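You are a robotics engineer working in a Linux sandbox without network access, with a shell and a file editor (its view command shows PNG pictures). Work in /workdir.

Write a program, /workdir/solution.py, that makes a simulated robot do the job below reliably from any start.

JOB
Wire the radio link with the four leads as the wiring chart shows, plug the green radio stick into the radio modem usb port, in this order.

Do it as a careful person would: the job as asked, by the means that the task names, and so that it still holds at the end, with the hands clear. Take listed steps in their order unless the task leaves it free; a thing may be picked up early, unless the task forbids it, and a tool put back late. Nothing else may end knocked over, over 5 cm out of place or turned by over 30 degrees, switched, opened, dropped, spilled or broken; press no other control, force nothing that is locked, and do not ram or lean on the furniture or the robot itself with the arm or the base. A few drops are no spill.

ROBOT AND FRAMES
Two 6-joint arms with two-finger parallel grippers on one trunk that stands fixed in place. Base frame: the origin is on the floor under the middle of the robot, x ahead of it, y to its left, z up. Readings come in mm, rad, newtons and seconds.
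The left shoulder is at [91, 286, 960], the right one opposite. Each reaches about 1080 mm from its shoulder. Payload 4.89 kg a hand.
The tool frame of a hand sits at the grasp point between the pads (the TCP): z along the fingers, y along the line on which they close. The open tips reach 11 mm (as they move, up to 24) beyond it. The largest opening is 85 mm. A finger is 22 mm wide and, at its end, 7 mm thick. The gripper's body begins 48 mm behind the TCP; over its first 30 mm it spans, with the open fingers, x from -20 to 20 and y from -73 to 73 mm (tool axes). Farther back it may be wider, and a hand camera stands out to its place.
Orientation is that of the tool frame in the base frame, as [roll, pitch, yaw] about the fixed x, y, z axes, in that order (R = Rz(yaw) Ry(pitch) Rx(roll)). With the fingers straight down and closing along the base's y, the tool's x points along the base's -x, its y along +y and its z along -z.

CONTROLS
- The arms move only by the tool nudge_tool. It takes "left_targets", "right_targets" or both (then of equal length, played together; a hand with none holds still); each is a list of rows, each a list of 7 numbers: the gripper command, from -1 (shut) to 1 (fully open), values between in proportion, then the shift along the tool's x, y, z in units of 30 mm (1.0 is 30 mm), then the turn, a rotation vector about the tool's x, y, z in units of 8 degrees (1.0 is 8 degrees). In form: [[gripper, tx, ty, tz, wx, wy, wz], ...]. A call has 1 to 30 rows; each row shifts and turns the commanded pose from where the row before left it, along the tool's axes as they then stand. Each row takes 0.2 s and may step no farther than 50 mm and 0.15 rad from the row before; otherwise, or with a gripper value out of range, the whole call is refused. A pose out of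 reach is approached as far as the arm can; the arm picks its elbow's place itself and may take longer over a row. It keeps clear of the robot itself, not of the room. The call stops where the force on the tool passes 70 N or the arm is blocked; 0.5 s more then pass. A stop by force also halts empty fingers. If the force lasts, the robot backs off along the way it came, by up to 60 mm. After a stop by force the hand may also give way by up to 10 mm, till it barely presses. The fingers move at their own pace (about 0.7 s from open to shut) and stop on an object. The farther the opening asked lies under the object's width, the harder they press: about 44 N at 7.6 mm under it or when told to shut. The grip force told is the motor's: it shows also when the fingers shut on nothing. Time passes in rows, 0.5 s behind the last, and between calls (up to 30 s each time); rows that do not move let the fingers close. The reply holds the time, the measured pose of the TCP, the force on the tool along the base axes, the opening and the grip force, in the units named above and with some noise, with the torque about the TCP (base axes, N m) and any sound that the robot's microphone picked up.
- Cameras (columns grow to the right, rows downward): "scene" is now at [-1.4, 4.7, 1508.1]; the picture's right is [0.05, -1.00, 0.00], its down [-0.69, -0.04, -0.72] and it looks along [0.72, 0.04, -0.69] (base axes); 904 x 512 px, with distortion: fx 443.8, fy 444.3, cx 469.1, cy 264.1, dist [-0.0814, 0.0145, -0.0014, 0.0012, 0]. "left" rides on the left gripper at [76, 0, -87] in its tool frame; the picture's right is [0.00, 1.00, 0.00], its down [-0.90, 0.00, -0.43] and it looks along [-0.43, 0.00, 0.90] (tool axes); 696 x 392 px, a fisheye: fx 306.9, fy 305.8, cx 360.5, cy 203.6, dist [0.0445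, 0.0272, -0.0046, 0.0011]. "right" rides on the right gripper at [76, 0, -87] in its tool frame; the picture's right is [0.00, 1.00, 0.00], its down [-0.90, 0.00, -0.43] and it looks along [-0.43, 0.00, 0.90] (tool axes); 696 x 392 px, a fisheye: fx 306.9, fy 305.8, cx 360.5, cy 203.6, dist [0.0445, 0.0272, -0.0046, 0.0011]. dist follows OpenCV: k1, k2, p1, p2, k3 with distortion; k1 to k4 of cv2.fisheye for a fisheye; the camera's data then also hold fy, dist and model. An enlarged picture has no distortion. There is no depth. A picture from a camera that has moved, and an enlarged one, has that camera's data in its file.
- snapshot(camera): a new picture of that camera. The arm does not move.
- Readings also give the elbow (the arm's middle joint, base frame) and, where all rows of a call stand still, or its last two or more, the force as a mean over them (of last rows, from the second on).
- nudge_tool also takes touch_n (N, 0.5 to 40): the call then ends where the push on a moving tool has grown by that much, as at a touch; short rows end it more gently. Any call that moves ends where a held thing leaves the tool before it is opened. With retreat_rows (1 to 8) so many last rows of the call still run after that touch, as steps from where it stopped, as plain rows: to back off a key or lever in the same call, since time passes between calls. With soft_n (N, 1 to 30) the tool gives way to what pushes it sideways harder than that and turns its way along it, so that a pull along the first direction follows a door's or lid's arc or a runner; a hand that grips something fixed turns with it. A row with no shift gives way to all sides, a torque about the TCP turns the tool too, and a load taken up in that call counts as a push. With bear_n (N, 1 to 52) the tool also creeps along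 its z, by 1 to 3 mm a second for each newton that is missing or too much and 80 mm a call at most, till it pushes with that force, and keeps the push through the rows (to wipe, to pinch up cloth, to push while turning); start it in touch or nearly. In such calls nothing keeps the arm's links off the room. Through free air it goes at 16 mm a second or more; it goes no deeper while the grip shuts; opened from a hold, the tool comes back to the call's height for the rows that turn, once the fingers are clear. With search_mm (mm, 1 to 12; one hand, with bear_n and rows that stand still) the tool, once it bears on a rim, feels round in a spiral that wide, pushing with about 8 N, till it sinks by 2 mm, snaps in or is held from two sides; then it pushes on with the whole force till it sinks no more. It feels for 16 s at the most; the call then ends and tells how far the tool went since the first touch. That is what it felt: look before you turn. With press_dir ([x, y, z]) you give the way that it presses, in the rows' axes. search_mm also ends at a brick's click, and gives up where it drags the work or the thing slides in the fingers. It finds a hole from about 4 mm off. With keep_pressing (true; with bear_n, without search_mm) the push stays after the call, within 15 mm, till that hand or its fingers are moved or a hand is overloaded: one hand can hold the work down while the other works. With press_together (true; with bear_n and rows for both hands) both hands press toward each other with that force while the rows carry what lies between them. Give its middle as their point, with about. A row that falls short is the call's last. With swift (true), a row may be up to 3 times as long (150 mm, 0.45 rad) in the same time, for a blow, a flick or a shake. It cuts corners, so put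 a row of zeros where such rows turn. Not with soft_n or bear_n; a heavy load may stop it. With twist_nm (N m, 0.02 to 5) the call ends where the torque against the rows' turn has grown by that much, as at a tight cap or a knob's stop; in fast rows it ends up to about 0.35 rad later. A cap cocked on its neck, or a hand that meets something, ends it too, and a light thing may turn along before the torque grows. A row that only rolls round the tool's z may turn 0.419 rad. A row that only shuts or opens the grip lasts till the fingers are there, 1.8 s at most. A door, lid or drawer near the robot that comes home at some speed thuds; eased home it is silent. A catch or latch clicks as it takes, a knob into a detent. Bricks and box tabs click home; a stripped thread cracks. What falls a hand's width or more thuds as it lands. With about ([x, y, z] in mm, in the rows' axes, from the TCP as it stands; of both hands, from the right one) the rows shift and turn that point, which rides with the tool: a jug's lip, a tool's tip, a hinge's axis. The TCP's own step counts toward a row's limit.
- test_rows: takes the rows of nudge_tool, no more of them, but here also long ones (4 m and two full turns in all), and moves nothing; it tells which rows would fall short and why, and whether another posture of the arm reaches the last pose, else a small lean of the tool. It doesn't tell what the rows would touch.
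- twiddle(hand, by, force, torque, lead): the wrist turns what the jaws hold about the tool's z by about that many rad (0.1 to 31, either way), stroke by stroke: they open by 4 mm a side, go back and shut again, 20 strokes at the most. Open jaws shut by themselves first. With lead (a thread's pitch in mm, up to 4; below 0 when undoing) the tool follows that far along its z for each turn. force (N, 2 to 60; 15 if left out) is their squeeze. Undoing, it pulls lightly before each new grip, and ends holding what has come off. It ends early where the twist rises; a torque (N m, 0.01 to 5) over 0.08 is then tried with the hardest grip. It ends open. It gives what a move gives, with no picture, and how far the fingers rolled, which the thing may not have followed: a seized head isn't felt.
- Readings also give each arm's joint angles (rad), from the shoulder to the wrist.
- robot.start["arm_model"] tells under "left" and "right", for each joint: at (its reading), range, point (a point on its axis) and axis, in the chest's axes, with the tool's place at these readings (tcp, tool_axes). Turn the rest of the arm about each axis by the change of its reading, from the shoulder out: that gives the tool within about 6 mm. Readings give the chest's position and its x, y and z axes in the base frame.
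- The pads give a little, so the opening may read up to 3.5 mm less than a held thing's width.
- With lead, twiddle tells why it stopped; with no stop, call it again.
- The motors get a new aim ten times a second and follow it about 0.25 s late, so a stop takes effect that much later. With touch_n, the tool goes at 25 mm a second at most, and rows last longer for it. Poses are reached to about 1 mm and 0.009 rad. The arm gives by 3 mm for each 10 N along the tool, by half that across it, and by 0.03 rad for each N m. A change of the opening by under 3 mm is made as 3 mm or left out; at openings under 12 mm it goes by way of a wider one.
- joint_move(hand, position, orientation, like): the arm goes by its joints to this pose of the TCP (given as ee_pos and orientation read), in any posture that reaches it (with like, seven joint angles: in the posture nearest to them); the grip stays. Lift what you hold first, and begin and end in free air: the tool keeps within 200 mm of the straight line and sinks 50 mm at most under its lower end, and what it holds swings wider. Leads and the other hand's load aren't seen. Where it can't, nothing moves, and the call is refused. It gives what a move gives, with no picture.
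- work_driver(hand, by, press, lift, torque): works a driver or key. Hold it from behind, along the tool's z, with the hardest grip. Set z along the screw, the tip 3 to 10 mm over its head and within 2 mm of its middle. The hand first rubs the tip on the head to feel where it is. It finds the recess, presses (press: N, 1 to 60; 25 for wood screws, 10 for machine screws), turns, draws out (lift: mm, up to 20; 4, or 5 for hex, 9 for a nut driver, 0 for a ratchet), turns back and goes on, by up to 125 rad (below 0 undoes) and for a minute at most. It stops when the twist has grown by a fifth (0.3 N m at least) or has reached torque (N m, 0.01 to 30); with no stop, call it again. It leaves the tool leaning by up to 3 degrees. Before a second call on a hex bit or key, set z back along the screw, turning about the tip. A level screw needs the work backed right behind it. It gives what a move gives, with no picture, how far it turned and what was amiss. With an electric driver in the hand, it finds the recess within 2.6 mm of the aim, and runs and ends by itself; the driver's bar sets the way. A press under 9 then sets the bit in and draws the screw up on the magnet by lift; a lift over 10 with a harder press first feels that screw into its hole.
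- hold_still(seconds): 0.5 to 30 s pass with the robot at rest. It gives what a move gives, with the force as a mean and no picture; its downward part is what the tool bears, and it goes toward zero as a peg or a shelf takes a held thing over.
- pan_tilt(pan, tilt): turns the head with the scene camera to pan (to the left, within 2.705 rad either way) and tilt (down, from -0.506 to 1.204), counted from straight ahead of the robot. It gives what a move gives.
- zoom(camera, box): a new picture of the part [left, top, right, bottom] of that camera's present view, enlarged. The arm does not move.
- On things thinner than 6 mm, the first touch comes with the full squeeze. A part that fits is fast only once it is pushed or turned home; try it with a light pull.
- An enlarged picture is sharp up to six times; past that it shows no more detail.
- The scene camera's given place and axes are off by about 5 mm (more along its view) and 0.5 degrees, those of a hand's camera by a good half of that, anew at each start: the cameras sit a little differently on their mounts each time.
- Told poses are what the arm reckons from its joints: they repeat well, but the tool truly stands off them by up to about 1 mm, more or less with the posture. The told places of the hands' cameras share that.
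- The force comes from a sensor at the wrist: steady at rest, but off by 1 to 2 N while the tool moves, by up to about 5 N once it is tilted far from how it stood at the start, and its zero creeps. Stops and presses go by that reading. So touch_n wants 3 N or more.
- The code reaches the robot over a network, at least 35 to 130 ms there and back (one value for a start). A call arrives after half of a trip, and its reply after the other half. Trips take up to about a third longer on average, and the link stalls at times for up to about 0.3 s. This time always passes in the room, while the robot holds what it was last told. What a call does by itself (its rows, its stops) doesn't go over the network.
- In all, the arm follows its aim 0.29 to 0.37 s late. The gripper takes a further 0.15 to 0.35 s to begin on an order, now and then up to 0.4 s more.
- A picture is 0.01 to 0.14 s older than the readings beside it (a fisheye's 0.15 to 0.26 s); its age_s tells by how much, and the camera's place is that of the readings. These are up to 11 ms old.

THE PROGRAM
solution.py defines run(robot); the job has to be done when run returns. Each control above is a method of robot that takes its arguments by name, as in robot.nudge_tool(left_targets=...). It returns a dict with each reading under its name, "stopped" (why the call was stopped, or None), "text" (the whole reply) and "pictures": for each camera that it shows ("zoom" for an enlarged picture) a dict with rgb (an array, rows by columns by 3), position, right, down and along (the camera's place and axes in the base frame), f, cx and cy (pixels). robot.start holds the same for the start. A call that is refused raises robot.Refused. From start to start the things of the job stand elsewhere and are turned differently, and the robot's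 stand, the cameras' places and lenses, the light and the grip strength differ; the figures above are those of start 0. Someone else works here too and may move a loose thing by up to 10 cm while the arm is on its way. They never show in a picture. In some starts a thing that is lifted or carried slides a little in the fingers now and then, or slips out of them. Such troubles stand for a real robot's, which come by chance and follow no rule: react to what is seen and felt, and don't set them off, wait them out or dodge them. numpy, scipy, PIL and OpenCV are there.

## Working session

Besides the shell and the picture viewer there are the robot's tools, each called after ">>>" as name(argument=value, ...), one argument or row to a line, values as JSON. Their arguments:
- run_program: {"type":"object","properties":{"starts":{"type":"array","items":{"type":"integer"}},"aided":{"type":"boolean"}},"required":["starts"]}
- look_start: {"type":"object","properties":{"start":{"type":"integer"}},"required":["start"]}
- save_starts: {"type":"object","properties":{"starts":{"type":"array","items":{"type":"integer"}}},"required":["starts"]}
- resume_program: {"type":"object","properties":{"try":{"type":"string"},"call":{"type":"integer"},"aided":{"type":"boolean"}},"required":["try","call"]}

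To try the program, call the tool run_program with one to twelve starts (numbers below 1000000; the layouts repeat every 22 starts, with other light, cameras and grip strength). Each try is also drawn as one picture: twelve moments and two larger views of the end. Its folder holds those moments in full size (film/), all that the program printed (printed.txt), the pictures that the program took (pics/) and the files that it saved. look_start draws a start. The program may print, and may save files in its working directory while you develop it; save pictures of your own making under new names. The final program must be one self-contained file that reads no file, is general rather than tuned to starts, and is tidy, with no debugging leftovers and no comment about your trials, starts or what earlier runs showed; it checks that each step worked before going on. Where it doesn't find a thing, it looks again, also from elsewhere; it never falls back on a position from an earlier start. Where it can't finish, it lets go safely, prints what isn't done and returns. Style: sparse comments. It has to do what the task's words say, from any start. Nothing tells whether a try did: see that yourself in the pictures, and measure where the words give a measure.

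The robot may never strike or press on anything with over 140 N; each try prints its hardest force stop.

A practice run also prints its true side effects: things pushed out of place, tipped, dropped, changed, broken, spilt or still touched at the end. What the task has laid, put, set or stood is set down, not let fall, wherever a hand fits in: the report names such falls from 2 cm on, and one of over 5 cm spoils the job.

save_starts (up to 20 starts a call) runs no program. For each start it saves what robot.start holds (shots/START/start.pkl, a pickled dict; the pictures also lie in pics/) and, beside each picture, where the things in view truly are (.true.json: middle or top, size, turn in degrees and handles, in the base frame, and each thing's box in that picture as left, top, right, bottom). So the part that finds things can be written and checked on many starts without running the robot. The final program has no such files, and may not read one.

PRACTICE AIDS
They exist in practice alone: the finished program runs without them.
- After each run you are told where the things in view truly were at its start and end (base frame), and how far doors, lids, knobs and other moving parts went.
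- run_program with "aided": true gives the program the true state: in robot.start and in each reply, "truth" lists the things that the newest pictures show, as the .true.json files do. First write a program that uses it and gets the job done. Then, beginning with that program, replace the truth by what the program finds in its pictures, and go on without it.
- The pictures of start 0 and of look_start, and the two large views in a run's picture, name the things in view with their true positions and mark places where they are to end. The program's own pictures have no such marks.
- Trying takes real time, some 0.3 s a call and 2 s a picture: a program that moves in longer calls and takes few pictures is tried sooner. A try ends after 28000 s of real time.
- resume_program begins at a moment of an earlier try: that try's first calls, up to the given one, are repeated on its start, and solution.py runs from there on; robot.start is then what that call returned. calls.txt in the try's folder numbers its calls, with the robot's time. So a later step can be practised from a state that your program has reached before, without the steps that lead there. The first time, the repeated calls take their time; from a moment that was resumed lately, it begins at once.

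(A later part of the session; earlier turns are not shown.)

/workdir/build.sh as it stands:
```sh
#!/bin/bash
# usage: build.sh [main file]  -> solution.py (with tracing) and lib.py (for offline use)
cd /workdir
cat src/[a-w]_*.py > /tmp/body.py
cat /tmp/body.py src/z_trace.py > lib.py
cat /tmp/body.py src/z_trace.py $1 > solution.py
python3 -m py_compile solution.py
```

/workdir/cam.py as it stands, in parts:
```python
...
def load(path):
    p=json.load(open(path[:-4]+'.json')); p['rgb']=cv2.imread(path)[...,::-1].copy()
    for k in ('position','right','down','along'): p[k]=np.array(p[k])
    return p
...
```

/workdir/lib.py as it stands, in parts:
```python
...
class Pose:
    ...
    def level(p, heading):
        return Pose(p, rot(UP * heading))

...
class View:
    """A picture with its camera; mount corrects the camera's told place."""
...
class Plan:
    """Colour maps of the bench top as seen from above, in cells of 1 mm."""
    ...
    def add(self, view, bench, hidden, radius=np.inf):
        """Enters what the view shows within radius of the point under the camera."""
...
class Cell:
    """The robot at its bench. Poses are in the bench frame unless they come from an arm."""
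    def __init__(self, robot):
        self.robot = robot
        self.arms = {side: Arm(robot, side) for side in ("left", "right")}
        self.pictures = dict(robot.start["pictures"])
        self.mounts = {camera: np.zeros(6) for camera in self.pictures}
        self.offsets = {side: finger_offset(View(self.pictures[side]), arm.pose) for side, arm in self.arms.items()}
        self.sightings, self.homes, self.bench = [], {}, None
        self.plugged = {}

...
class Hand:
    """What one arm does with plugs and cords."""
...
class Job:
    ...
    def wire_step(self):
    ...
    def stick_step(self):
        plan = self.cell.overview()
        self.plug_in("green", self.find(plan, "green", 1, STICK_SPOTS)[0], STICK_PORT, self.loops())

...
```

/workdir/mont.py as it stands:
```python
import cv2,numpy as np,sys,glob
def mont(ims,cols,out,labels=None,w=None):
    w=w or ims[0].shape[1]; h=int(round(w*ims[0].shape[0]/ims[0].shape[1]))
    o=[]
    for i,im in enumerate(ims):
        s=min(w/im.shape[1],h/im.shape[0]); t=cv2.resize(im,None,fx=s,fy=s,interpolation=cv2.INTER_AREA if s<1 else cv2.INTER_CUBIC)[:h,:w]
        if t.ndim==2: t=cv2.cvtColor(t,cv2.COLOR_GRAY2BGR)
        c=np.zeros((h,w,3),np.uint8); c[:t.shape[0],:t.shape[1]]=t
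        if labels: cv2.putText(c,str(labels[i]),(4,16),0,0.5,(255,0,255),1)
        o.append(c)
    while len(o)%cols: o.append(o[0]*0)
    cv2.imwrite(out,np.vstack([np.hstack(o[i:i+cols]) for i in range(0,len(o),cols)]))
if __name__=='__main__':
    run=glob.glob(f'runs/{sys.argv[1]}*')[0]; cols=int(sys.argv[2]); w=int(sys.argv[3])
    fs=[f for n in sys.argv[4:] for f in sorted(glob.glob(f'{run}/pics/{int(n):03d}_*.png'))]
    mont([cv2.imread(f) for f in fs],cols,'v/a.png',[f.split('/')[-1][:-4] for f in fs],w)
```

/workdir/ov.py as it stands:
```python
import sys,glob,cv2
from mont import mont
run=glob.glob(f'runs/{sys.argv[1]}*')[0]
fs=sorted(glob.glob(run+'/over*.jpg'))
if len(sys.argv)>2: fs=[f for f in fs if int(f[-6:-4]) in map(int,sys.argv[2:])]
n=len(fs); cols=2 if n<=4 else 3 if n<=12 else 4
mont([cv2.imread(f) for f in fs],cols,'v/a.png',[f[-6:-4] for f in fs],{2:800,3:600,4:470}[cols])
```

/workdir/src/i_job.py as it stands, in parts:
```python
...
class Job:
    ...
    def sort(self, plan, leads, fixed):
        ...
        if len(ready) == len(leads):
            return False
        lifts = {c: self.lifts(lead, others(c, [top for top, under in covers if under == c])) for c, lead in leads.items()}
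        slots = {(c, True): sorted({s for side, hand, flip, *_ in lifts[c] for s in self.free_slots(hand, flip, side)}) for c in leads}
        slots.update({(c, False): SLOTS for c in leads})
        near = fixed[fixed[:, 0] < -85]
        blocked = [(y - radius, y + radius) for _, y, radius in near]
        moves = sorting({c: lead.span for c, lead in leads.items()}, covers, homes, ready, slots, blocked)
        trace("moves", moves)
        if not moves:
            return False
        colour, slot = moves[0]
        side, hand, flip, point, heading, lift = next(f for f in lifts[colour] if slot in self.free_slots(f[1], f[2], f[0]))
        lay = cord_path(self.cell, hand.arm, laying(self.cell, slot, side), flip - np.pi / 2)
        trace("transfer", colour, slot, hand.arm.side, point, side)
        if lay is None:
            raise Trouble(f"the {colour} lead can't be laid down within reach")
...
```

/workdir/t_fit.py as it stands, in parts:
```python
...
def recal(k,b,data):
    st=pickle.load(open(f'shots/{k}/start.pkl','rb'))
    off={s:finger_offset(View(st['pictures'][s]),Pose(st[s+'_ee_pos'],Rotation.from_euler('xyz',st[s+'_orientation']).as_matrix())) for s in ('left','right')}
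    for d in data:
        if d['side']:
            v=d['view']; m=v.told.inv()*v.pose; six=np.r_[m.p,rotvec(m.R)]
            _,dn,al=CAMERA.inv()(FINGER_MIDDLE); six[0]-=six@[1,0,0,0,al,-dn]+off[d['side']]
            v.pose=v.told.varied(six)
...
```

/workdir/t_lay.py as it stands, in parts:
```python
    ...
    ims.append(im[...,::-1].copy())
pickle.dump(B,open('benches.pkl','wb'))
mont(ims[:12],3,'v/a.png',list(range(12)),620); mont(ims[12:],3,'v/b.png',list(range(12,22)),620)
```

```bash
cd /workdir && cat > t_plan.py <<'E'
import os,sys,time,pickle; os.environ['OFFLINE']='0'
import lib; from lib import *
from mont import mont
B=pickle.load(open('benches.pkl','rb'))
class Fake:
    def __init__(s,k): s.start=pickle.load(open(f'shots/{k}/start.pkl','rb'))
log=[]
lib.trace=lambda *a: log.append(" ".join(map(lib._fmt,a)))
Hand.transfer=lambda *a: None; Hand.plug_in=lambda *a: None; Hand.slide=lambda *a: None; Hand.seated=lambda *a: True
Cell.look_down=lambda *a: None
for k in map(int,sys.argv[1:]) if sys.argv[1:] else range(22):
    r=Fake(k); job=Job(r); c=job.cell; c.bench=Pose.level(B[k][0],B[k][1])
    v=View(r.start['pictures']['scene']); v.pose=Pose(B[k][2],B[k][3])
    plan=Plan((-380,-375),(200,560)); plan.add(v,c.bench,np.zeros(v.rgb.shape[:2],np.uint8))
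    c.overview=lambda: plan
    log.clear(); t=time.time()
    try: job.wire_step()
    except Trouble as e: log.append('TROUBLE '+str(e))
    try: job.stick_step()
    except Trouble as e: log.append('TROUBLE '+str(e))
    print(k,round(time.time()-t,1),*[l.replace("'","") for l in log if not l.startswith(('found','touch'))],sep='\n   ')
E
python3 t_plan.py 2>&1 | cut -c1-220
```

```text
0
   8.5
   covers [(red, black)] ready [] {black: [35.0, 156.0], yellow: [-287.0, -143.0], blue: [298.0, 483.0], red: [91.0, 213.0]}
   moves None
   plug in black 24V left 16.00 38.00
   plug in green USB left 16.00 38.00
1
   6.4
   covers [(red, black)] ready [] {black: [17.0, 173.0], yellow: [-227.0, -102.0], blue: [335.0, 465.0], red: [73.0, 197.0]}
   moves [(yellow, -270), (red, -140), (blue, 470), (black, 300), (yellow, 130), (blue, -10)]
   transfer yellow -270 left [-275.9 -177.8 2.4] 170.00
   TROUBLE a green plug is nowhere to be seen
2
   4.6
   covers [] ready [] {black: [-77.0, 55.0], yellow: [-222.0, -73.0], blue: [270.0, 411.0], red: [113.0, 263.0]}
   moves [(blue, 470), (red, 340), (yellow, 130), (red, -150), (black, 300), (blue, -10)]
   transfer blue 470 left [-234.0 366.7 2.4] 175.00
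   plug in green USB left 32.00 38.00
3
   9.4
   covers [(blue, black), (red, black), (red, blue)] ready [] {black: [-78.0, 532.0], yellow: [-255.0, -101.0], blue: [163.0, 341.0], red: [73.0, 199.0]}
   moves [(yellow, -270), (black, 410), (red, -140), (blue, -10), (black, 300), (yellow, 130)]
   transfer yellow -270 right [-344.8 -215.5 2.4] 175.00
   draw out green left [0.0 90.0] [-11.0 476.5 -50.0 476.5 -110.0 456.5]
4
   5.1
   covers [(yellow, black), (blue, red)] ready [] {black: [-119.0, 34.0], yellow: [-147.0, -23.0], blue: [135.0, 285.0], red: [113.0, 238.0]}
   moves None
   plug in black 24V left 16.00 38.00
   draw out green left [0.0 90.0] [33.0 476.5 -50.0 476.5 -110.0 456.5]
5
   7.2
   covers [(blue, black), (red, black)] ready [] {black: [-81.0, 532.0], yellow: [-307.0, -150.0], blue: [269.0, 407.0], red: [117.0, 243.0]}
   moves None
   TROUBLE no hand can get at the black plug
   plug in green USB left 16.00 38.00
6
   5.1
   covers [(blue, red)] ready [] {black: [-48.0, 72.0], yellow: [-277.0, -143.0], blue: [189.0, 310.0], red: [111.0, 270.0]}
   moves None
   plug in black 24V left 16.00 38.00
   draw out green left [0.0 90.0] [-8.0 476.5 -50.0 476.5 -110.0 456.5]
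7
   5.5
   covers [] ready [] {black: [-62.0, 59.0], yellow: [-273.0, -107.0], blue: [301.0, 434.0], red: [147.0, 285.0]}
   moves None
   plug in black 24V left 16.00 38.00
   draw out green left [0.0 0.0] [-10.0 476.5 -50.0 476.5 -110.0 456.5]
8
   8.1
   covers [(yellow, black), (red, blue)] ready [] {black: [-105.0, 61.0], yellow: [-224.0, -67.0], blue: [157.0, 329.0], red: [105.0, 225.0]}
   moves [(yellow, -270), (black, 400), (red, -140), (blue, -10), (black, 300), (yellow, 130)]
   transfer yellow -270 right [-280.2 -98.8 2.4] 175.00
   draw out green left [0.0 0.0] [-27.0 476.5 -50.0 476.5 -110.0 456.5]
9
   8.1
   covers [] ready [] {black: [11.0, 155.0], yellow: [-247.0, -117.0], blue: [255.0, 420.0], red: [113.0, 249.0]}
   moves [(yellow, -270), (red, -140), (blue, 470), (black, 300), (yellow, 130), (blue, -10)]
   transfer yellow -270 left [-247.9 -158.3 2.4] 175.00
   TROUBLE a green plug is nowhere to be seen
10
   7.7
   covers [(blue, red)] ready [] {black: [-82.0, 69.0], yellow: [-309.0, -154.0], blue: [157.0, 313.0], red: [76.0, 197.0]}
   moves [(blue, 470), (black, 300), (yellow, 10), (red, -150), (yellow, 130), (blue, -10)]
   transfer blue 470 left [-345.1 275.7 2.4] 170.00
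   TROUBLE a green plug is nowhere to be seen
11
   6.9
   covers [] ready [] {black: [-94.0, 29.0], yellow: [-251.0, -99.0], blue: [291.0, 449.0], red: [205.0, 326.0]}
   moves None
   plug in black 24V left 16.00 38.00
   draw out green left [0.0 0.0] [47.0 476.5 -50.0 476.5 -110.0 456.5]
12
   1.8
   covers [(yellow, black), (red, blue)] ready [] {black: [-295.0, 62.0], yellow: [-213.0, -90.0], blue: [157.0, 282.0], red: [99.0, 221.0]}
   moves None
   plug in black 24V left 16.00 38.00
   draw out green left [0.0 90.0] [-23.0 476.5 -50.0 476.5 -110.0 456.5]
13
   9.8
   covers [(red, blue)] ready [] {black: [-47.0, 73.0], yellow: [-225.0, -90.0], blue: [172.0, 300.0], red: [184.0, 320.0]}
   moves None
   plug in black 24V left 16.00 38.00
   TROUBLE a green plug is nowhere to be seen
14
   8.1
   covers [] ready [] {black: [-66.0, 64.0], yellow: [-207.0, -87.0], blue: [237.0, 373.0], red: [73.0, 210.0]}
   moves None
   plug in black 24V left 16.00 25.75
   plug in green USB left 16.00 38.00
15
   4.9
   covers [(red, black)] ready [] {black: [-47.0, 80.0], yellow: [-265.0, -91.0], blue: [277.0, 397.0], red: [-59.0, 108.0]}
   moves None
   plug in black 24V left 16.00 25.75
   draw out green left [0.0 90.0] [44.0 476.5 -50.0 476.5 -110.0 456.5]
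16
   4.7
   covers [] ready [] {black: [-77.0, 44.0], yellow: [-215.0, -81.0], blue: [303.0, 435.0], red: [17.0, 206.0]}
   moves None
   plug in black 24V left 16.00 25.75
   draw out green left [0.0 90.0] [27.0 476.5 -50.0 476.5 -110.0 456.5]
17
   3.8
   covers [(yellow, black)] ready [] {black: [-73.0, 50.0], yellow: [-104.0, 29.0], blue: [295.0, 417.0], red: [136.0, 291.0]}
   moves None
   plug in black 24V left 16.00 25.75
   TROUBLE a green plug is nowhere to be seen
18
   5.8
   covers [(black, red)] ready [] {black: [-5.0, 141.0], yellow: [-265.0, -83.0], blue: [285.0, 408.0], red: [77.0, 199.0]}
   moves None
   plug in black 24V left 16.00 25.75
   TROUBLE a green plug is nowhere to be seen
19
   7.9
   covers [] ready [] {black: [-91.0, 81.0], yellow: [-273.0, -107.0], blue: [261.0, 391.0], red: [89.0, 215.0]}
   moves [(black, 460), (red, -40), (yellow, 130), (red, -150), (blue, -10), (black, 300)]
   transfer black 460 left [-290.3 -67.0 2.4] 170.00
   draw out green left [0.0 0.0] [21.0 476.5 -50.0 476.5 -110.0 456.5]
20
   5.9
   covers [] ready [] {black: [-63.0, 113.0], yellow: [-261.0, -139.0], blue: [233.0, 368.0], red: [166.0, 292.0]}
   moves None
   plug in black 24V left 16.00 38.00
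   TROUBLE a green plug is nowhere to be seen
21
   6.5
   covers [] ready [] {black: [-312.0, -49.0], yellow: [-239.0, -97.0], blue: [260.0, 445.0], red: [-33.0, 107.0]}
   moves None
   plug in black 24V left 16.00 38.00
   draw out green left [0.0 90.0] [-6.0 476.5 -50.0 476.5 -110.0 456.5]
```

```bash
cd /workdir && sed -i 's/        trace("moves", moves)/        trace("moves", moves, {c: (len(lifts[c]), slots[c, True][:1], slots[c, True][-1:]) for c in leads})/' src/i_job.py && ./build.sh && python3 t_plan.py 7 4 6 2>&1 | cut -c1-220
```

```text
7
   5.2
   covers [] ready [] {black: [-62.0, 59.0], yellow: [-273.0, -107.0], blue: [301.0, 434.0], red: [147.0, 285.0]}
   moves None {black: (0, [], []), yellow: (3, [-270], [450]), blue: (2, [-250], [470]), red: (0, [], [])}
   plug in black 24V left 16.00 38.00
   draw out green left [0.0 0.0] [-10.0 476.5 -50.0 476.5 -110.0 456.5]
4
   5.2
   covers [(yellow, black), (blue, red)] ready [] {black: [-119.0, 34.0], yellow: [-147.0, -23.0], blue: [135.0, 285.0], red: [113.0, 238.0]}
   moves None {black: (4, [-270], [470]), yellow: (4, [-270], [470]), blue: (4, [-270], [470]), red: (0, [], [])}
   plug in black 24V left 16.00 38.00
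   draw out green left [0.0 90.0] [33.0 476.5 -50.0 476.5 -110.0 456.5]
6
   4.5
   covers [(blue, red)] ready [] {black: [-48.0, 72.0], yellow: [-277.0, -143.0], blue: [189.0, 310.0], red: [111.0, 270.0]}
   moves None {black: (0, [], []), yellow: (4, [-270], [470]), blue: (4, [-270], [470]), red: (0, [], [])}
   plug in black 24V left 16.00 38.00
   draw out green left [0.0 90.0] [-8.0 476.5 -50.0 476.5 -110.0 456.5]
```

>>> run_program(
  starts=[7,4],
)

```text
start 7: the program ran to its end; ended at 438 s after 163 calls; force stops 0; side effects: none; picture: runs/011_start7/film.png
truly, at the start (base frame, mm): blue network lead middle [719.0, 354.0, 743.0]; blue network plug middle [815.0, 423.0, 747.0], turned -81.0 degrees; blue network plug middle [832.0, 320.0, 747.0], turned -81.0 degrees; red trigger lead middle [716.0, 227.0, 743.0]; red trigger plug middle [831.0, 259.0, 747.0], turned -100.0 degrees; red trigger plug middle [812.0, 156.0, 747.0], turned -100.0 degrees; black power lead middle [701.0, 38.0, 743.0]; black power plug middle [818.0, 47.0, 747.0], turned -112.0 degrees; black power plug middle [779.0, -50.0, 747.0], turned -112.0 degrees; yellow network lead middle [690.0, -214.0, 743.0]; yellow network plug middle [765.0, -122.0, 747.0], turned -65.0 degrees; yellow network plug middle [809.0, -217.0, 747.0], turned -65.0 degrees; green radio stick middle [876.0, 482.0, 748.0], turned -96.0 degrees; yellow cleaning cloth middle [819.0, 708.0, 851.0], its own corners [[948.0, 849.0, 851.0], [688.0, 839.0, 851.0], [695.0, 576.0, 851.0], [954.0, 586.0, 852.0]], 100% lying open
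truly, at the end (base frame, mm): blue network lead middle [671.0, 475.0, 746.0]; blue network plug middle [770.0, 529.0, 747.0], turned -101.0 degrees; blue network plug middle [775.0, 434.0, 747.0], turned -73.0 degrees; red trigger lead middle [627.0, -140.0, 754.0]; red trigger plug middle [721.0, -98.0, 747.0], turned -105.0 degrees; red trigger plug middle [732.0, -204.0, 747.0], turned -91.0 degrees; black power lead middle [646.0, 297.0, 752.0]; black power plug middle [739.0, 337.0, 747.0], turned -111.0 degrees; black power plug middle [743.0, 247.0, 747.0], turned -75.0 degrees; yellow network lead middle [643.0, 129.0, 754.0]; yellow network plug middle [742.0, 174.0, 747.0], turned -105.0 degrees; yellow network plug middle [739.0, 78.0, 747.0], turned -77.0 degrees; green radio stick middle [876.0, 482.0, 748.0], turned -96.0 degrees; radio modem usb port middle [901.0, 227.0, 780.0], turned -90.0 degrees
truly, parts that move: top tool drawer unit drawer slides from 0 (shut) to 405 (open) mm: 0 at the start, 0 to 0 on the way, 0 at the end
Trying again: the red cord is not where it was seen
Trying again: the red cord is not where it was seen
Trying again: the red cord is not where it was seen
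Trying again: the red cord is not where it was seen
Trying again: the red cord is not where it was seen
Not done: black plug into 24V
Not done: black plug into DC
Not done: yellow plug into LAN
Not done: yellow plug into 2
Not done: blue plug into 3
Not done: blue plug into NET
Not done: red plug into TRIG
Not done: red plug into IN
Not done: green plug into USB

start 4: the program ran to its end; ended at 295 s after 139 calls; force stops 0; side effects: none; picture: runs/011_start4/film.png
truly, at the start (base frame, mm): blue network lead middle [686.0, 190.0, 745.0]; blue network plug middle [770.0, 271.0, 747.0], turned -69.0 degrees; blue network plug middle [805.0, 175.0, 747.0], turned -75.0 degrees; red trigger lead middle [701.0, 178.0, 743.0]; red trigger plug middle [812.0, 229.0, 747.0], turned -91.0 degrees; red trigger plug middle [802.0, 121.0, 747.0], turned -88.0 degrees; black power lead middle [695.0, -64.0, 743.0]; black power plug middle [772.0, 24.0, 747.0], turned -68.0 degrees; black power plug middle [812.0, -72.0, 747.0], turned -68.0 degrees; yellow network lead middle [614.0, -74.0, 743.0]; yellow network plug middle [726.0, -33.0, 748.0], turned -95.0 degrees; yellow network plug middle [714.0, -136.0, 747.0], turned -96.0 degrees; green radio stick middle [918.0, 484.0, 748.0], turned -71.0 degrees
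truly, at the end (base frame, mm): blue network lead middle [687.0, 190.0, 745.0]; blue network plug middle [771.0, 271.0, 747.0], turned -69.0 degrees; blue network plug middle [805.0, 176.0, 747.0], turned -74.0 degrees; red trigger lead middle [702.0, 182.0, 743.0]; red trigger plug middle [812.0, 229.0, 747.0], turned -91.0 degrees; red trigger plug middle [807.0, 127.0, 747.0], turned -95.0 degrees; black power lead middle [776.0, 300.0, 762.0]; black power plug middle [878.0, 337.0, 780.0], turned -89.0 degrees; black power plug middle [878.0, 268.0, 781.0], turned -90.0 degrees; yellow network lead middle [699.0, 107.0, 749.0]; yellow network plug middle [749.0, 288.0, 751.0], turned -19.0 degrees; yellow network plug middle [725.0, -80.0, 747.0], turned -168.0 degrees; green radio stick middle [918.0, 484.0, 748.0], turned -71.0 degrees; radio modem usb port middle [901.0, 227.0, 780.0], turned -90.0 degrees
Trying again: the black plug did not click into DC
Trying again: the black plug is not as it was seen
Trying again: something is in the fingers' way at the yellow plug
Trying again: the yellow plug is not as it was seen
Trying again: the yellow plug is not as it was seen
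Not done: yellow plug into LAN
Not done: yellow plug into 2
Not done: blue plug into 3
Not done: blue plug into NET
Not done: red plug into TRIG
Not done: red plug into IN
Not done: green plug into USB
```

```bash
cd /workdir; cat > lg.sh <<'E'
#!/bin/bash
# lg.sh RUN : log without the per-call lines
grep -v -E '^(    |ports|bench guess|found)' runs/$1*/log.txt | tr -d "'" | cut -c1-${2:-190}
E
chmod +x lg.sh; ./lg.sh 011_start7 | head -70; sed -i 's/glob.glob(run+.\/over\*.jpg.)/glob.glob(run+"\/over*.jpg")/; s/^n=len(fs)/import os; fs=[f.replace("over","seen") if os.path.exists(f.replace("over","seen")) and os.environ.get("S") else f for f in fs]\nn=len(fs)/' ov.py; python3 ov.py 011_start7 1 2 3 4 5 6 7 8 9
```

```text
bench [895.1 0.4 741.2] -0.05 [-4.3 -0.6 -10.7 2.9 11.3 -5.8] [1.9 0.4 3.2 -3.2 -4.4 -5.1] [-1.0 3.9 -2.5 -3.4 -1.0 -6.8]
overview 1
covers [] ready [] {black: [-63.0, 93.0], yellow: [-273.0, -111.0], blue: [301.0, 433.0], red: [147.0, 285.0]}
moves [(yellow, -270), (red, -140), (blue, 470), (black, 300), (yellow, 130), (blue, -10)] {black: (4, [-270], [470]), yellow: (4, [-270], [470]), blue: (2, [-230], [470]), red: (4, [-270], 
transfer yellow -270 right [-263.9 -242.7 2.4] 170.00
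cord yellow 0.94 3.00 -0.10
tips -1.22
pinched 3.50 37.10
overview 2
covers [] ready [] {black: [-63.0, 93.0], yellow: [-332.0, -208.0], blue: [301.0, 433.0], red: [147.0, 285.0]}
moves [(red, -140), (blue, 470), (black, 300), (yellow, 130), (blue, -10)] {black: (4, [-270], [470]), yellow: (2, [-270], [230]), blue: (2, [-260], [470]), red: (4, [-270], [470])}
transfer red -140 left [-239.9 237.3 2.4] 170.00
cord red 0.93 2.00 -0.10
tips -1.22
pinched 4.00 36.90
overview 3
covers [] ready [] {black: [-62.0, 93.0], yellow: [-332.0, -209.0], blue: [301.0, 433.0], red: [-211.0, -68.0]}
moves [(blue, 470), (black, 300), (yellow, 130), (red, -150), (blue, -10)] {black: (4, [-270], [470]), yellow: (2, [-270], [230]), blue: (2, [-260], [470]), red: (4, [-270], [470])}
transfer blue 470 left [-235.9 343.4 2.4] 170.00
cord blue 0.96 0.00 -0.00
tips -1.32
pinched 3.50 37.00
overview 4
covers [] ready [] {black: [-61.0, 93.0], yellow: [-332.0, -209.0], blue: [413.0, 541.0], red: [-211.0, -68.0]}
moves [(black, 300), (yellow, 130), (red, -150), (blue, -10)] {black: (4, [-270], [470]), yellow: (2, [-270], [230]), blue: (2, [-230], [470]), red: (4, [-270], [470])}
transfer black 300 left [-253.2 64.8 2.4] 175.00
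cord black 0.90 3.50 -0.00
tips -1.02
pinched 3.50 36.70
overview 5
covers [] ready [black] {black: [229.0, 365.0], yellow: [-332.0, -209.0], blue: [413.0, 541.0], red: [-211.0, -68.0]}
moves [(yellow, 130), (red, -150), (blue, -10)] {black: (4, [-270], [470]), yellow: (2, [-270], [230]), blue: (2, [-230], [470]), red: (4, [-270], [470])}
transfer yellow 130 right [-276.0 -271.3 2.4] 175.00
cord yellow 0.97 1.00 -0.00
tips -1.12
pinched 3.50 36.60
overview 6
covers [] ready [black, yellow, red] {black: [229.0, 365.0], yellow: [63.0, 197.0], blue: [413.0, 541.0], red: [-211.0, -68.0]}
moves [(red, -150), (blue, -10)] {black: (4, [-270], [470]), yellow: (4, [-270], [470]), blue: (2, [-230], [470]), red: (4, [-270], [470])}
transfer red -150 left [-290.0 -139.1 2.4] 175.00
cord red 0.94 -5.00 -0.10
tips -1.02
pinched 2.90 37.10
overview 7
covers [] ready [black, yellow, red] {black: [229.0, 365.0], yellow: [63.0, 197.0], blue: [413.0, 541.0], red: [-214.0, -69.0]}
moves [(red, -150), (blue, -10)] {black: (4, [-270], [470]), yellow: (4, [-270], [470]), blue: (2, [-230], [470]), red: (4, [-270], [470])}
transfer red -150 left [-288.9 -141.3 2.4] 190.00
cord red 0.04 -13.00 -0.00
TROUBLE the red cord is not where it was seen
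overview 8
covers [] ready [black, yellow, red] {black: [229.0, 365.0], yellow: [63.0, 197.0], blue: [413.0, 541.0], red: [-214.0, -69.0]}
moves [(red, -150), (blue, -10)] {black: (4, [-270], [470]), yellow: (4, [-270], [470]), blue: (2, [-230], [470]), red: (4, [-270], [470])}
transfer red -150 left [-288.9 -141.3 2.4] 190.00
cord red 0.04 -13.00 -0.00
TROUBLE the red cord is not where it was seen
overview 9
covers [] ready [black, yellow, red] {black: [229.0, 365.0], yellow: [63.0, 197.0], blue: [413.0, 541.0], red: [-214.0, -69.0]}
moves [(red, -150), (blue, -10)] {black: (4, [-270], [470]), yellow: (4, [-270], [470]), blue: (2, [-230], [470]), red: (4, [-270], [470])}
transfer red -150 left [-288.9 -141.3 2.4] 190.00
cord red 0.04 -13.00 -0.00
TROUBLE the red cord is not where it was seen
overview 10
covers [] ready [black, yellow, red] {black: [229.0, 365.0], yellow: [63.0, 197.0], blue: [413.0, 541.0], red: [-214.0, -69.0]}
moves [(red, -150), (blue, -10)] {black: (4, [-270], [470]), yellow: (4, [-270], [470]), blue: (2, [-230], [470]), red: (4, [-270], [470])}
transfer red -150 left [-288.9 -141.3 2.4] 190.00
cord red 0.04 -13.00 -0.00
TROUBLE the red cord is not where it was seen
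overview 11
covers [] ready [black, yellow, red] {black: [229.0, 365.0], yellow: [63.0, 197.0], blue: [413.0, 541.0], red: [-214.0, -69.0]}
moves [(red, -150), (blue, -10)] {black: (2, [-210], [470]), yellow: (4, [-270], [470]), blue: (2, [-230], [470]), red: (4, [-270], [470])}
```

View /workdir/v/a.png

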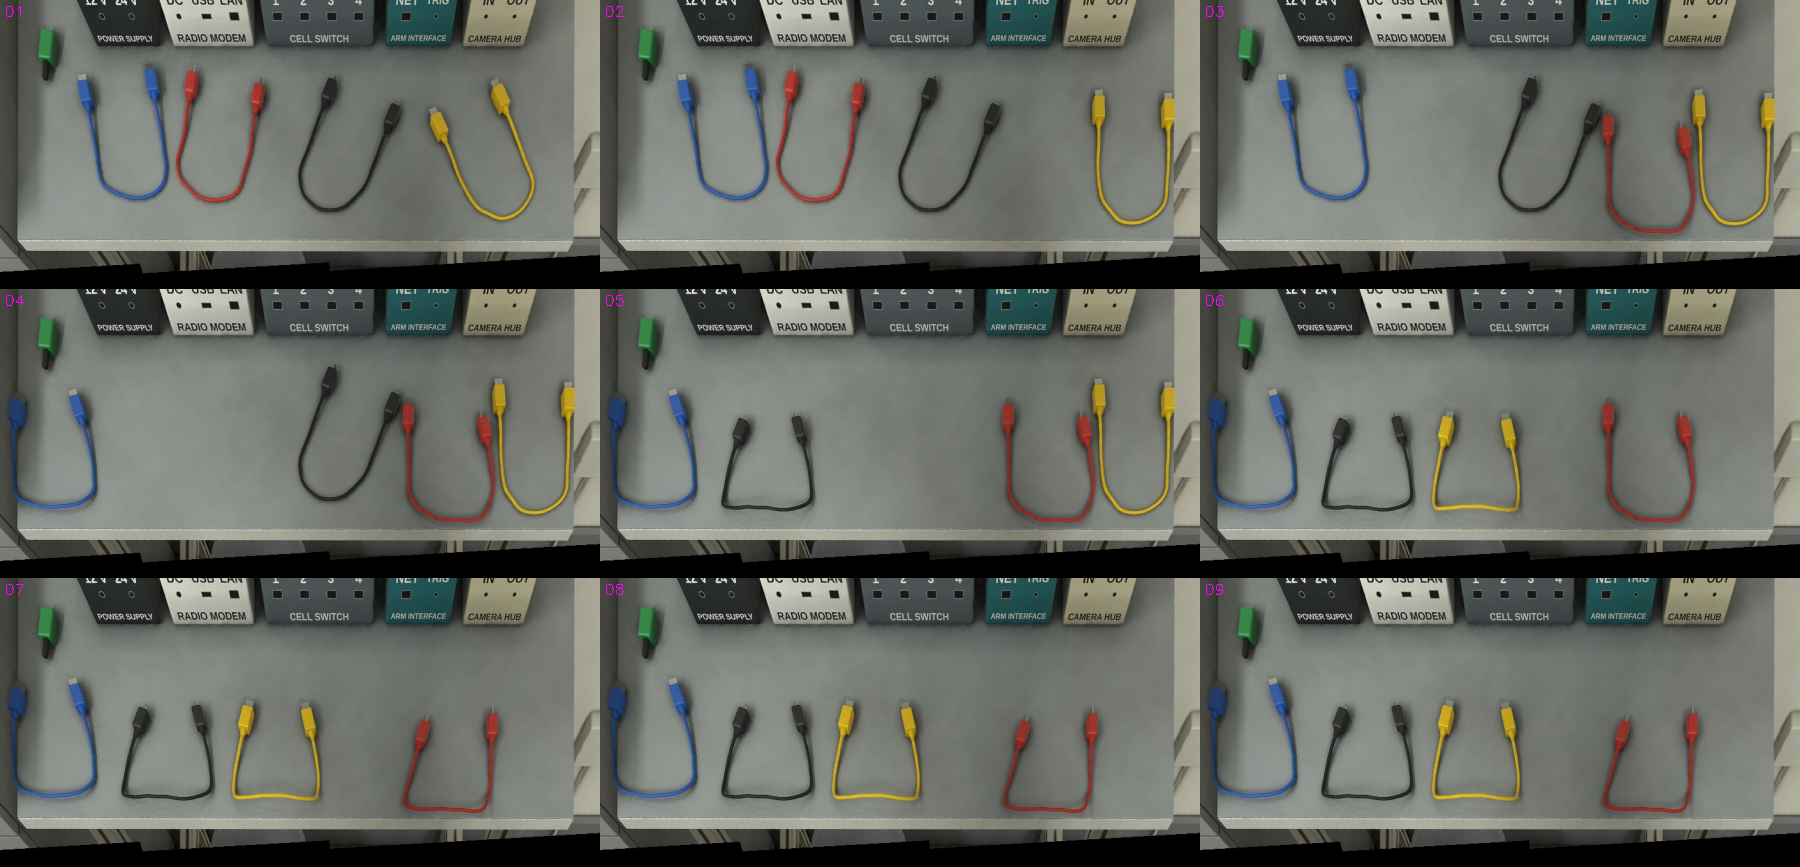

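```bash
cd /workdir && grep -A14 -E '^transfer (black 300|yellow -270)' runs/011_start7/log.txt | cut -c1-200; ./lg.sh 011_start4 | head -80; S=1 python3 ov.py 011_start4
```

```text
transfer yellow -270 right [-263.9 -242.7 2.4] 170.00
    right 13 t 66.70 [631.5 -241.3 811.1] F [0.1 0.3 -0.1] gap 20.00 
cord yellow 0.94 3.00 -0.10
    right 1 t 67.90 [634.9 -240.4 778.2] F [0.2 1.2 -0.1] gap 20.00 
    right 4 t 69.90 [633.9 -240.3 764.2] F [0.6 0.5 0.9] gap 20.00 stopped in row 4 (right hand): the force on the tool changed by as much as was asked; the commanded pose now l
tips -1.22
    right 1 t 71.50 [633.9 -240.3 764.5] F [0.9 0.7 1.0] gap 3.50 
pinched 3.50 37.10
    right 21 t 84.50 [784.7 -172.5 997.5] F [0.3 0.8 -1.2] gap 2.40 
    right 5 t 86.30 [788.2 -269.7 997.6] F [0.3 0.4 -0.2] gap 2.00 
    right 21 t 91.30 [643.6 -269.3 806.9] F [0.0 0.7 0.2] gap 1.10 
    right 5 t 93.90 [623.3 -269.3 767.1] F [1.4 1.4 1.4] gap 0.90 
    right 1 t 95.20 [621.9 -269.4 766.2] F [0.7 1.1 0.2] gap 12.10 
    right 4 t 96.80 [621.9 -269.4 823.9] F [0.8 0.4 -0.7] gap 12.10 
    right 13 t 100.20 [447.0 -487.9 1130.6] F [0.4 1.6 -0.2] gap 12.10 
--
transfer black 300 left [-253.2 64.8 2.4] 175.00
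    left 22 t 203.80 [642.3 65.3 809.1] F [-0.2 0.3 0.8] gap 20.50 
cord black 0.90 3.50 -0.00
    left 1 t 205.10 [644.8 64.0 776.5] F [-0.8 0.0 0.7] gap 20.50 
    left 4 t 206.80 [645.6 64.3 764.4] F [-0.4 0.2 0.9] gap 20.00 stopped in row 4 (left hand): the force on the tool changed by as much as was asked; the commanded pose now li
tips -1.02
    left 1 t 208.40 [645.6 64.3 764.4] F [0.6 -0.3 1.2] gap 3.50 
pinched 3.50 36.70
    left 21 t 221.40 [792.8 -0.6 1002.4] F [-0.6 -0.3 0.0] gap 3.50 
    left 13 t 224.80 [792.9 301.0 1002.4] F [-0.1 -0.7 0.4] gap 3.50 
    left 21 t 230.80 [644.6 300.7 806.5] F [-0.6 -0.2 1.6] gap 3.50 
    left 5 t 233.40 [623.6 301.4 765.2] F [0.2 -0.3 2.1] gap 3.50 
    left 1 t 234.90 [623.5 301.3 765.2] F [-0.1 -0.2 1.2] gap 14.70 
    left 4 t 237.40 [624.0 302.1 822.7] F [-0.2 -0.9 0.4] gap 14.70 
    left 19 t 242.10 [447.9 490.0 1129.3] F [0.1 0.1 0.7] gap 14.70 
bench [894.7 0.7 740.0] 0.18 [-4.5 0.2 -5.6 0.8 -0.5 4.6] [-1.6 -2.9 4.8 -0.4 0.0 -1.8] [-2.7 0.7 3.1 2.6 2.8 -3.7]
overview 1
touch black yellow 60.88 6.85
touch blue red 8.78 0.00
covers [(black, yellow), (blue, red)] ready [] {black: [-119.0, 34.0], yellow: [-148.0, -24.0], blue: [135.0, 285.0], red: [112.0, 238.0]}
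moves None {black: (3, [-270], [470]), yellow: (0, [], []), blue: (3, [-270], [470]), red: (4, [-270], [470])}
plug in black 24V left 16.00 38.00
fit black 1.00 [4.1 2.1 -0.9] [-0.1 -0.1 2.6]
staged 17.10 0.40
shut 16.10 32.10
fit black 0.97 [-0.6 0.5 0.3] [0.1 0.3 -0.4]
fit black 1.00 [-1.1 0.2 -0.0] [-0.0 0.8 0.1]
slide [-0.5 0.0 -0.5] [0.0 0.5 0.0]
fit black 1.00 [-0.9 0.2 -0.1] [-0.0 0.6 0.2]
slide [-0.3 0.0 -0.5] [0.0 0.3 0.0]
the left tool went since the first touch: [10.5, 0.1, 2.2]
pushed True [2.0 -1.4 1.3]
fit black 0.96 [1.2 -1.8 -0.8] [-0.5 -0.5 2.3]
overview 2
plug in black DC left 16.00 38.00
fit black 1.00 [0.2 0.8 -0.9] [0.4 0.0 -0.6]
staged 16.80 0.10
shut 16.10 31.70
fit black 1.00 [2.8 -0.9 -2.4] [0.0 -3.4 0.7]
fit black 1.00 [-1.0 0.4 0.7] [0.0 -3.2 -0.1]
slide [-3.6 0.0 3.2] [0.0 0.2 0.0]
fit black 1.00 [-0.1 0.2 -0.9] [0.1 0.6 -0.1]
slide [-2.7 0.0 0.1] [0.0 4.0 0.0]
fit black 1.00 [0.3 0.1 -0.8] [0.1 -0.7 -0.3]
slide [-2.3 0.0 0.6] [0.0 2.8 0.0]
fit black 1.00 [3.3 0.3 -2.3] [0.1 -3.1 -0.2]
slide [0.6 0.0 0.0] [0.0 0.3 0.0]
the left tool went since the first touch: [1.4, 0.5, 0.5]
pushed False [-14.5 -0.5 -0.1]
TROUBLE the black plug did not click into DC
overview 3
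plug in black DC left 16.00 25.75
fit black 0.91 [14.1 0.0 0.2] [0.1 -3.8 174.3]
TROUBLE the black plug is not as it was seen
overview 4
plug in black DC left 16.00 25.75
fit black 1.00 [11.2 0.1 -0.2] [2.4 1.1 -5.8]
staged 16.80 0.30
shut 16.10 31.50
fit black 1.00 [0.3 0.5 0.4] [0.1 1.3 -0.0]
fit black 0.97 [-0.6 0.5 0.7] [0.0 1.1 0.0]
slide [-0.9 0.0 0.4] [0.0 -0.2 0.0]
fit black 1.00 [-0.3 0.3 0.5] [0.0 0.9 0.3]
slide [-0.5 0.0 0.3] [0.0 -0.4 0.0]
the left tool went since the first touch: [9.4, 0.1, 1.8]
pushed True [0.7 -0.8 1.3]
fit black 0.94 [0.8 -0.2 0.2] [-0.4 0.8 0.2]
overview 5
touch yellow blue 15.84 1.08
touch yellow red 9.19 0.00
touch blue red 10.97 0.00
covers [(yellow, blue), (yellow, red), (blue, red)] ready [] {yellow: [-109.0, 318.0], blue: [135.0, 285.0], red: [120.0, 238.0]}
moves None {yellow: (4, [-270], [470]), blue: (0, [], []), red: (4, [-270], [470])}
plug in yellow LAN left 16.00 26.00
fit yellow 0.85 [0.1 2.6 -0.3] [-1.7 3.1 -8.9]
TROUBLE something is in the fingers way at the yellow plug
overview 6
touch yellow blue 15.77 0.06
touch yellow red 9.24 0.00
touch blue red 11.36 0.00
covers [(yellow, blue), (yellow, red), (blue, red)] ready [] {yellow: [-109.0, 318.0], blue: [135.0, 285.0], red: [120.0, 238.0]}
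moves None {yellow: (4, [-270], [470]), blue: (0, [], []), red: (4, [-270], [470])}
plug in yellow LAN left 16.00 26.00
fit yellow 0.82 [0.5 3.0 -0.2] [2.6 -0.3 170.7]
TROUBLE the yellow plug is not as it was seen
overview 7
touch yellow blue 15.83 0.00
touch yellow red 8.02 0.00
touch blue red 11.11 0.00
covers [(yellow, blue), (yellow, red), (blue, red)] ready [] {yellow: [-109.0, 318.0], blue: [135.0, 285.0], red: [117.0, 238.0]}
moves None {yellow: (4, [-270], [470]), blue: (0, [], []), red: (4, [-270], [470])}
plug in yellow LAN left 16.00 26.00
fit yellow 0.83 [0.7 2.9 -0.3] [3.3 -0.1 170.7]
TROUBLE the yellow plug is not as it was seen
overview 8
```

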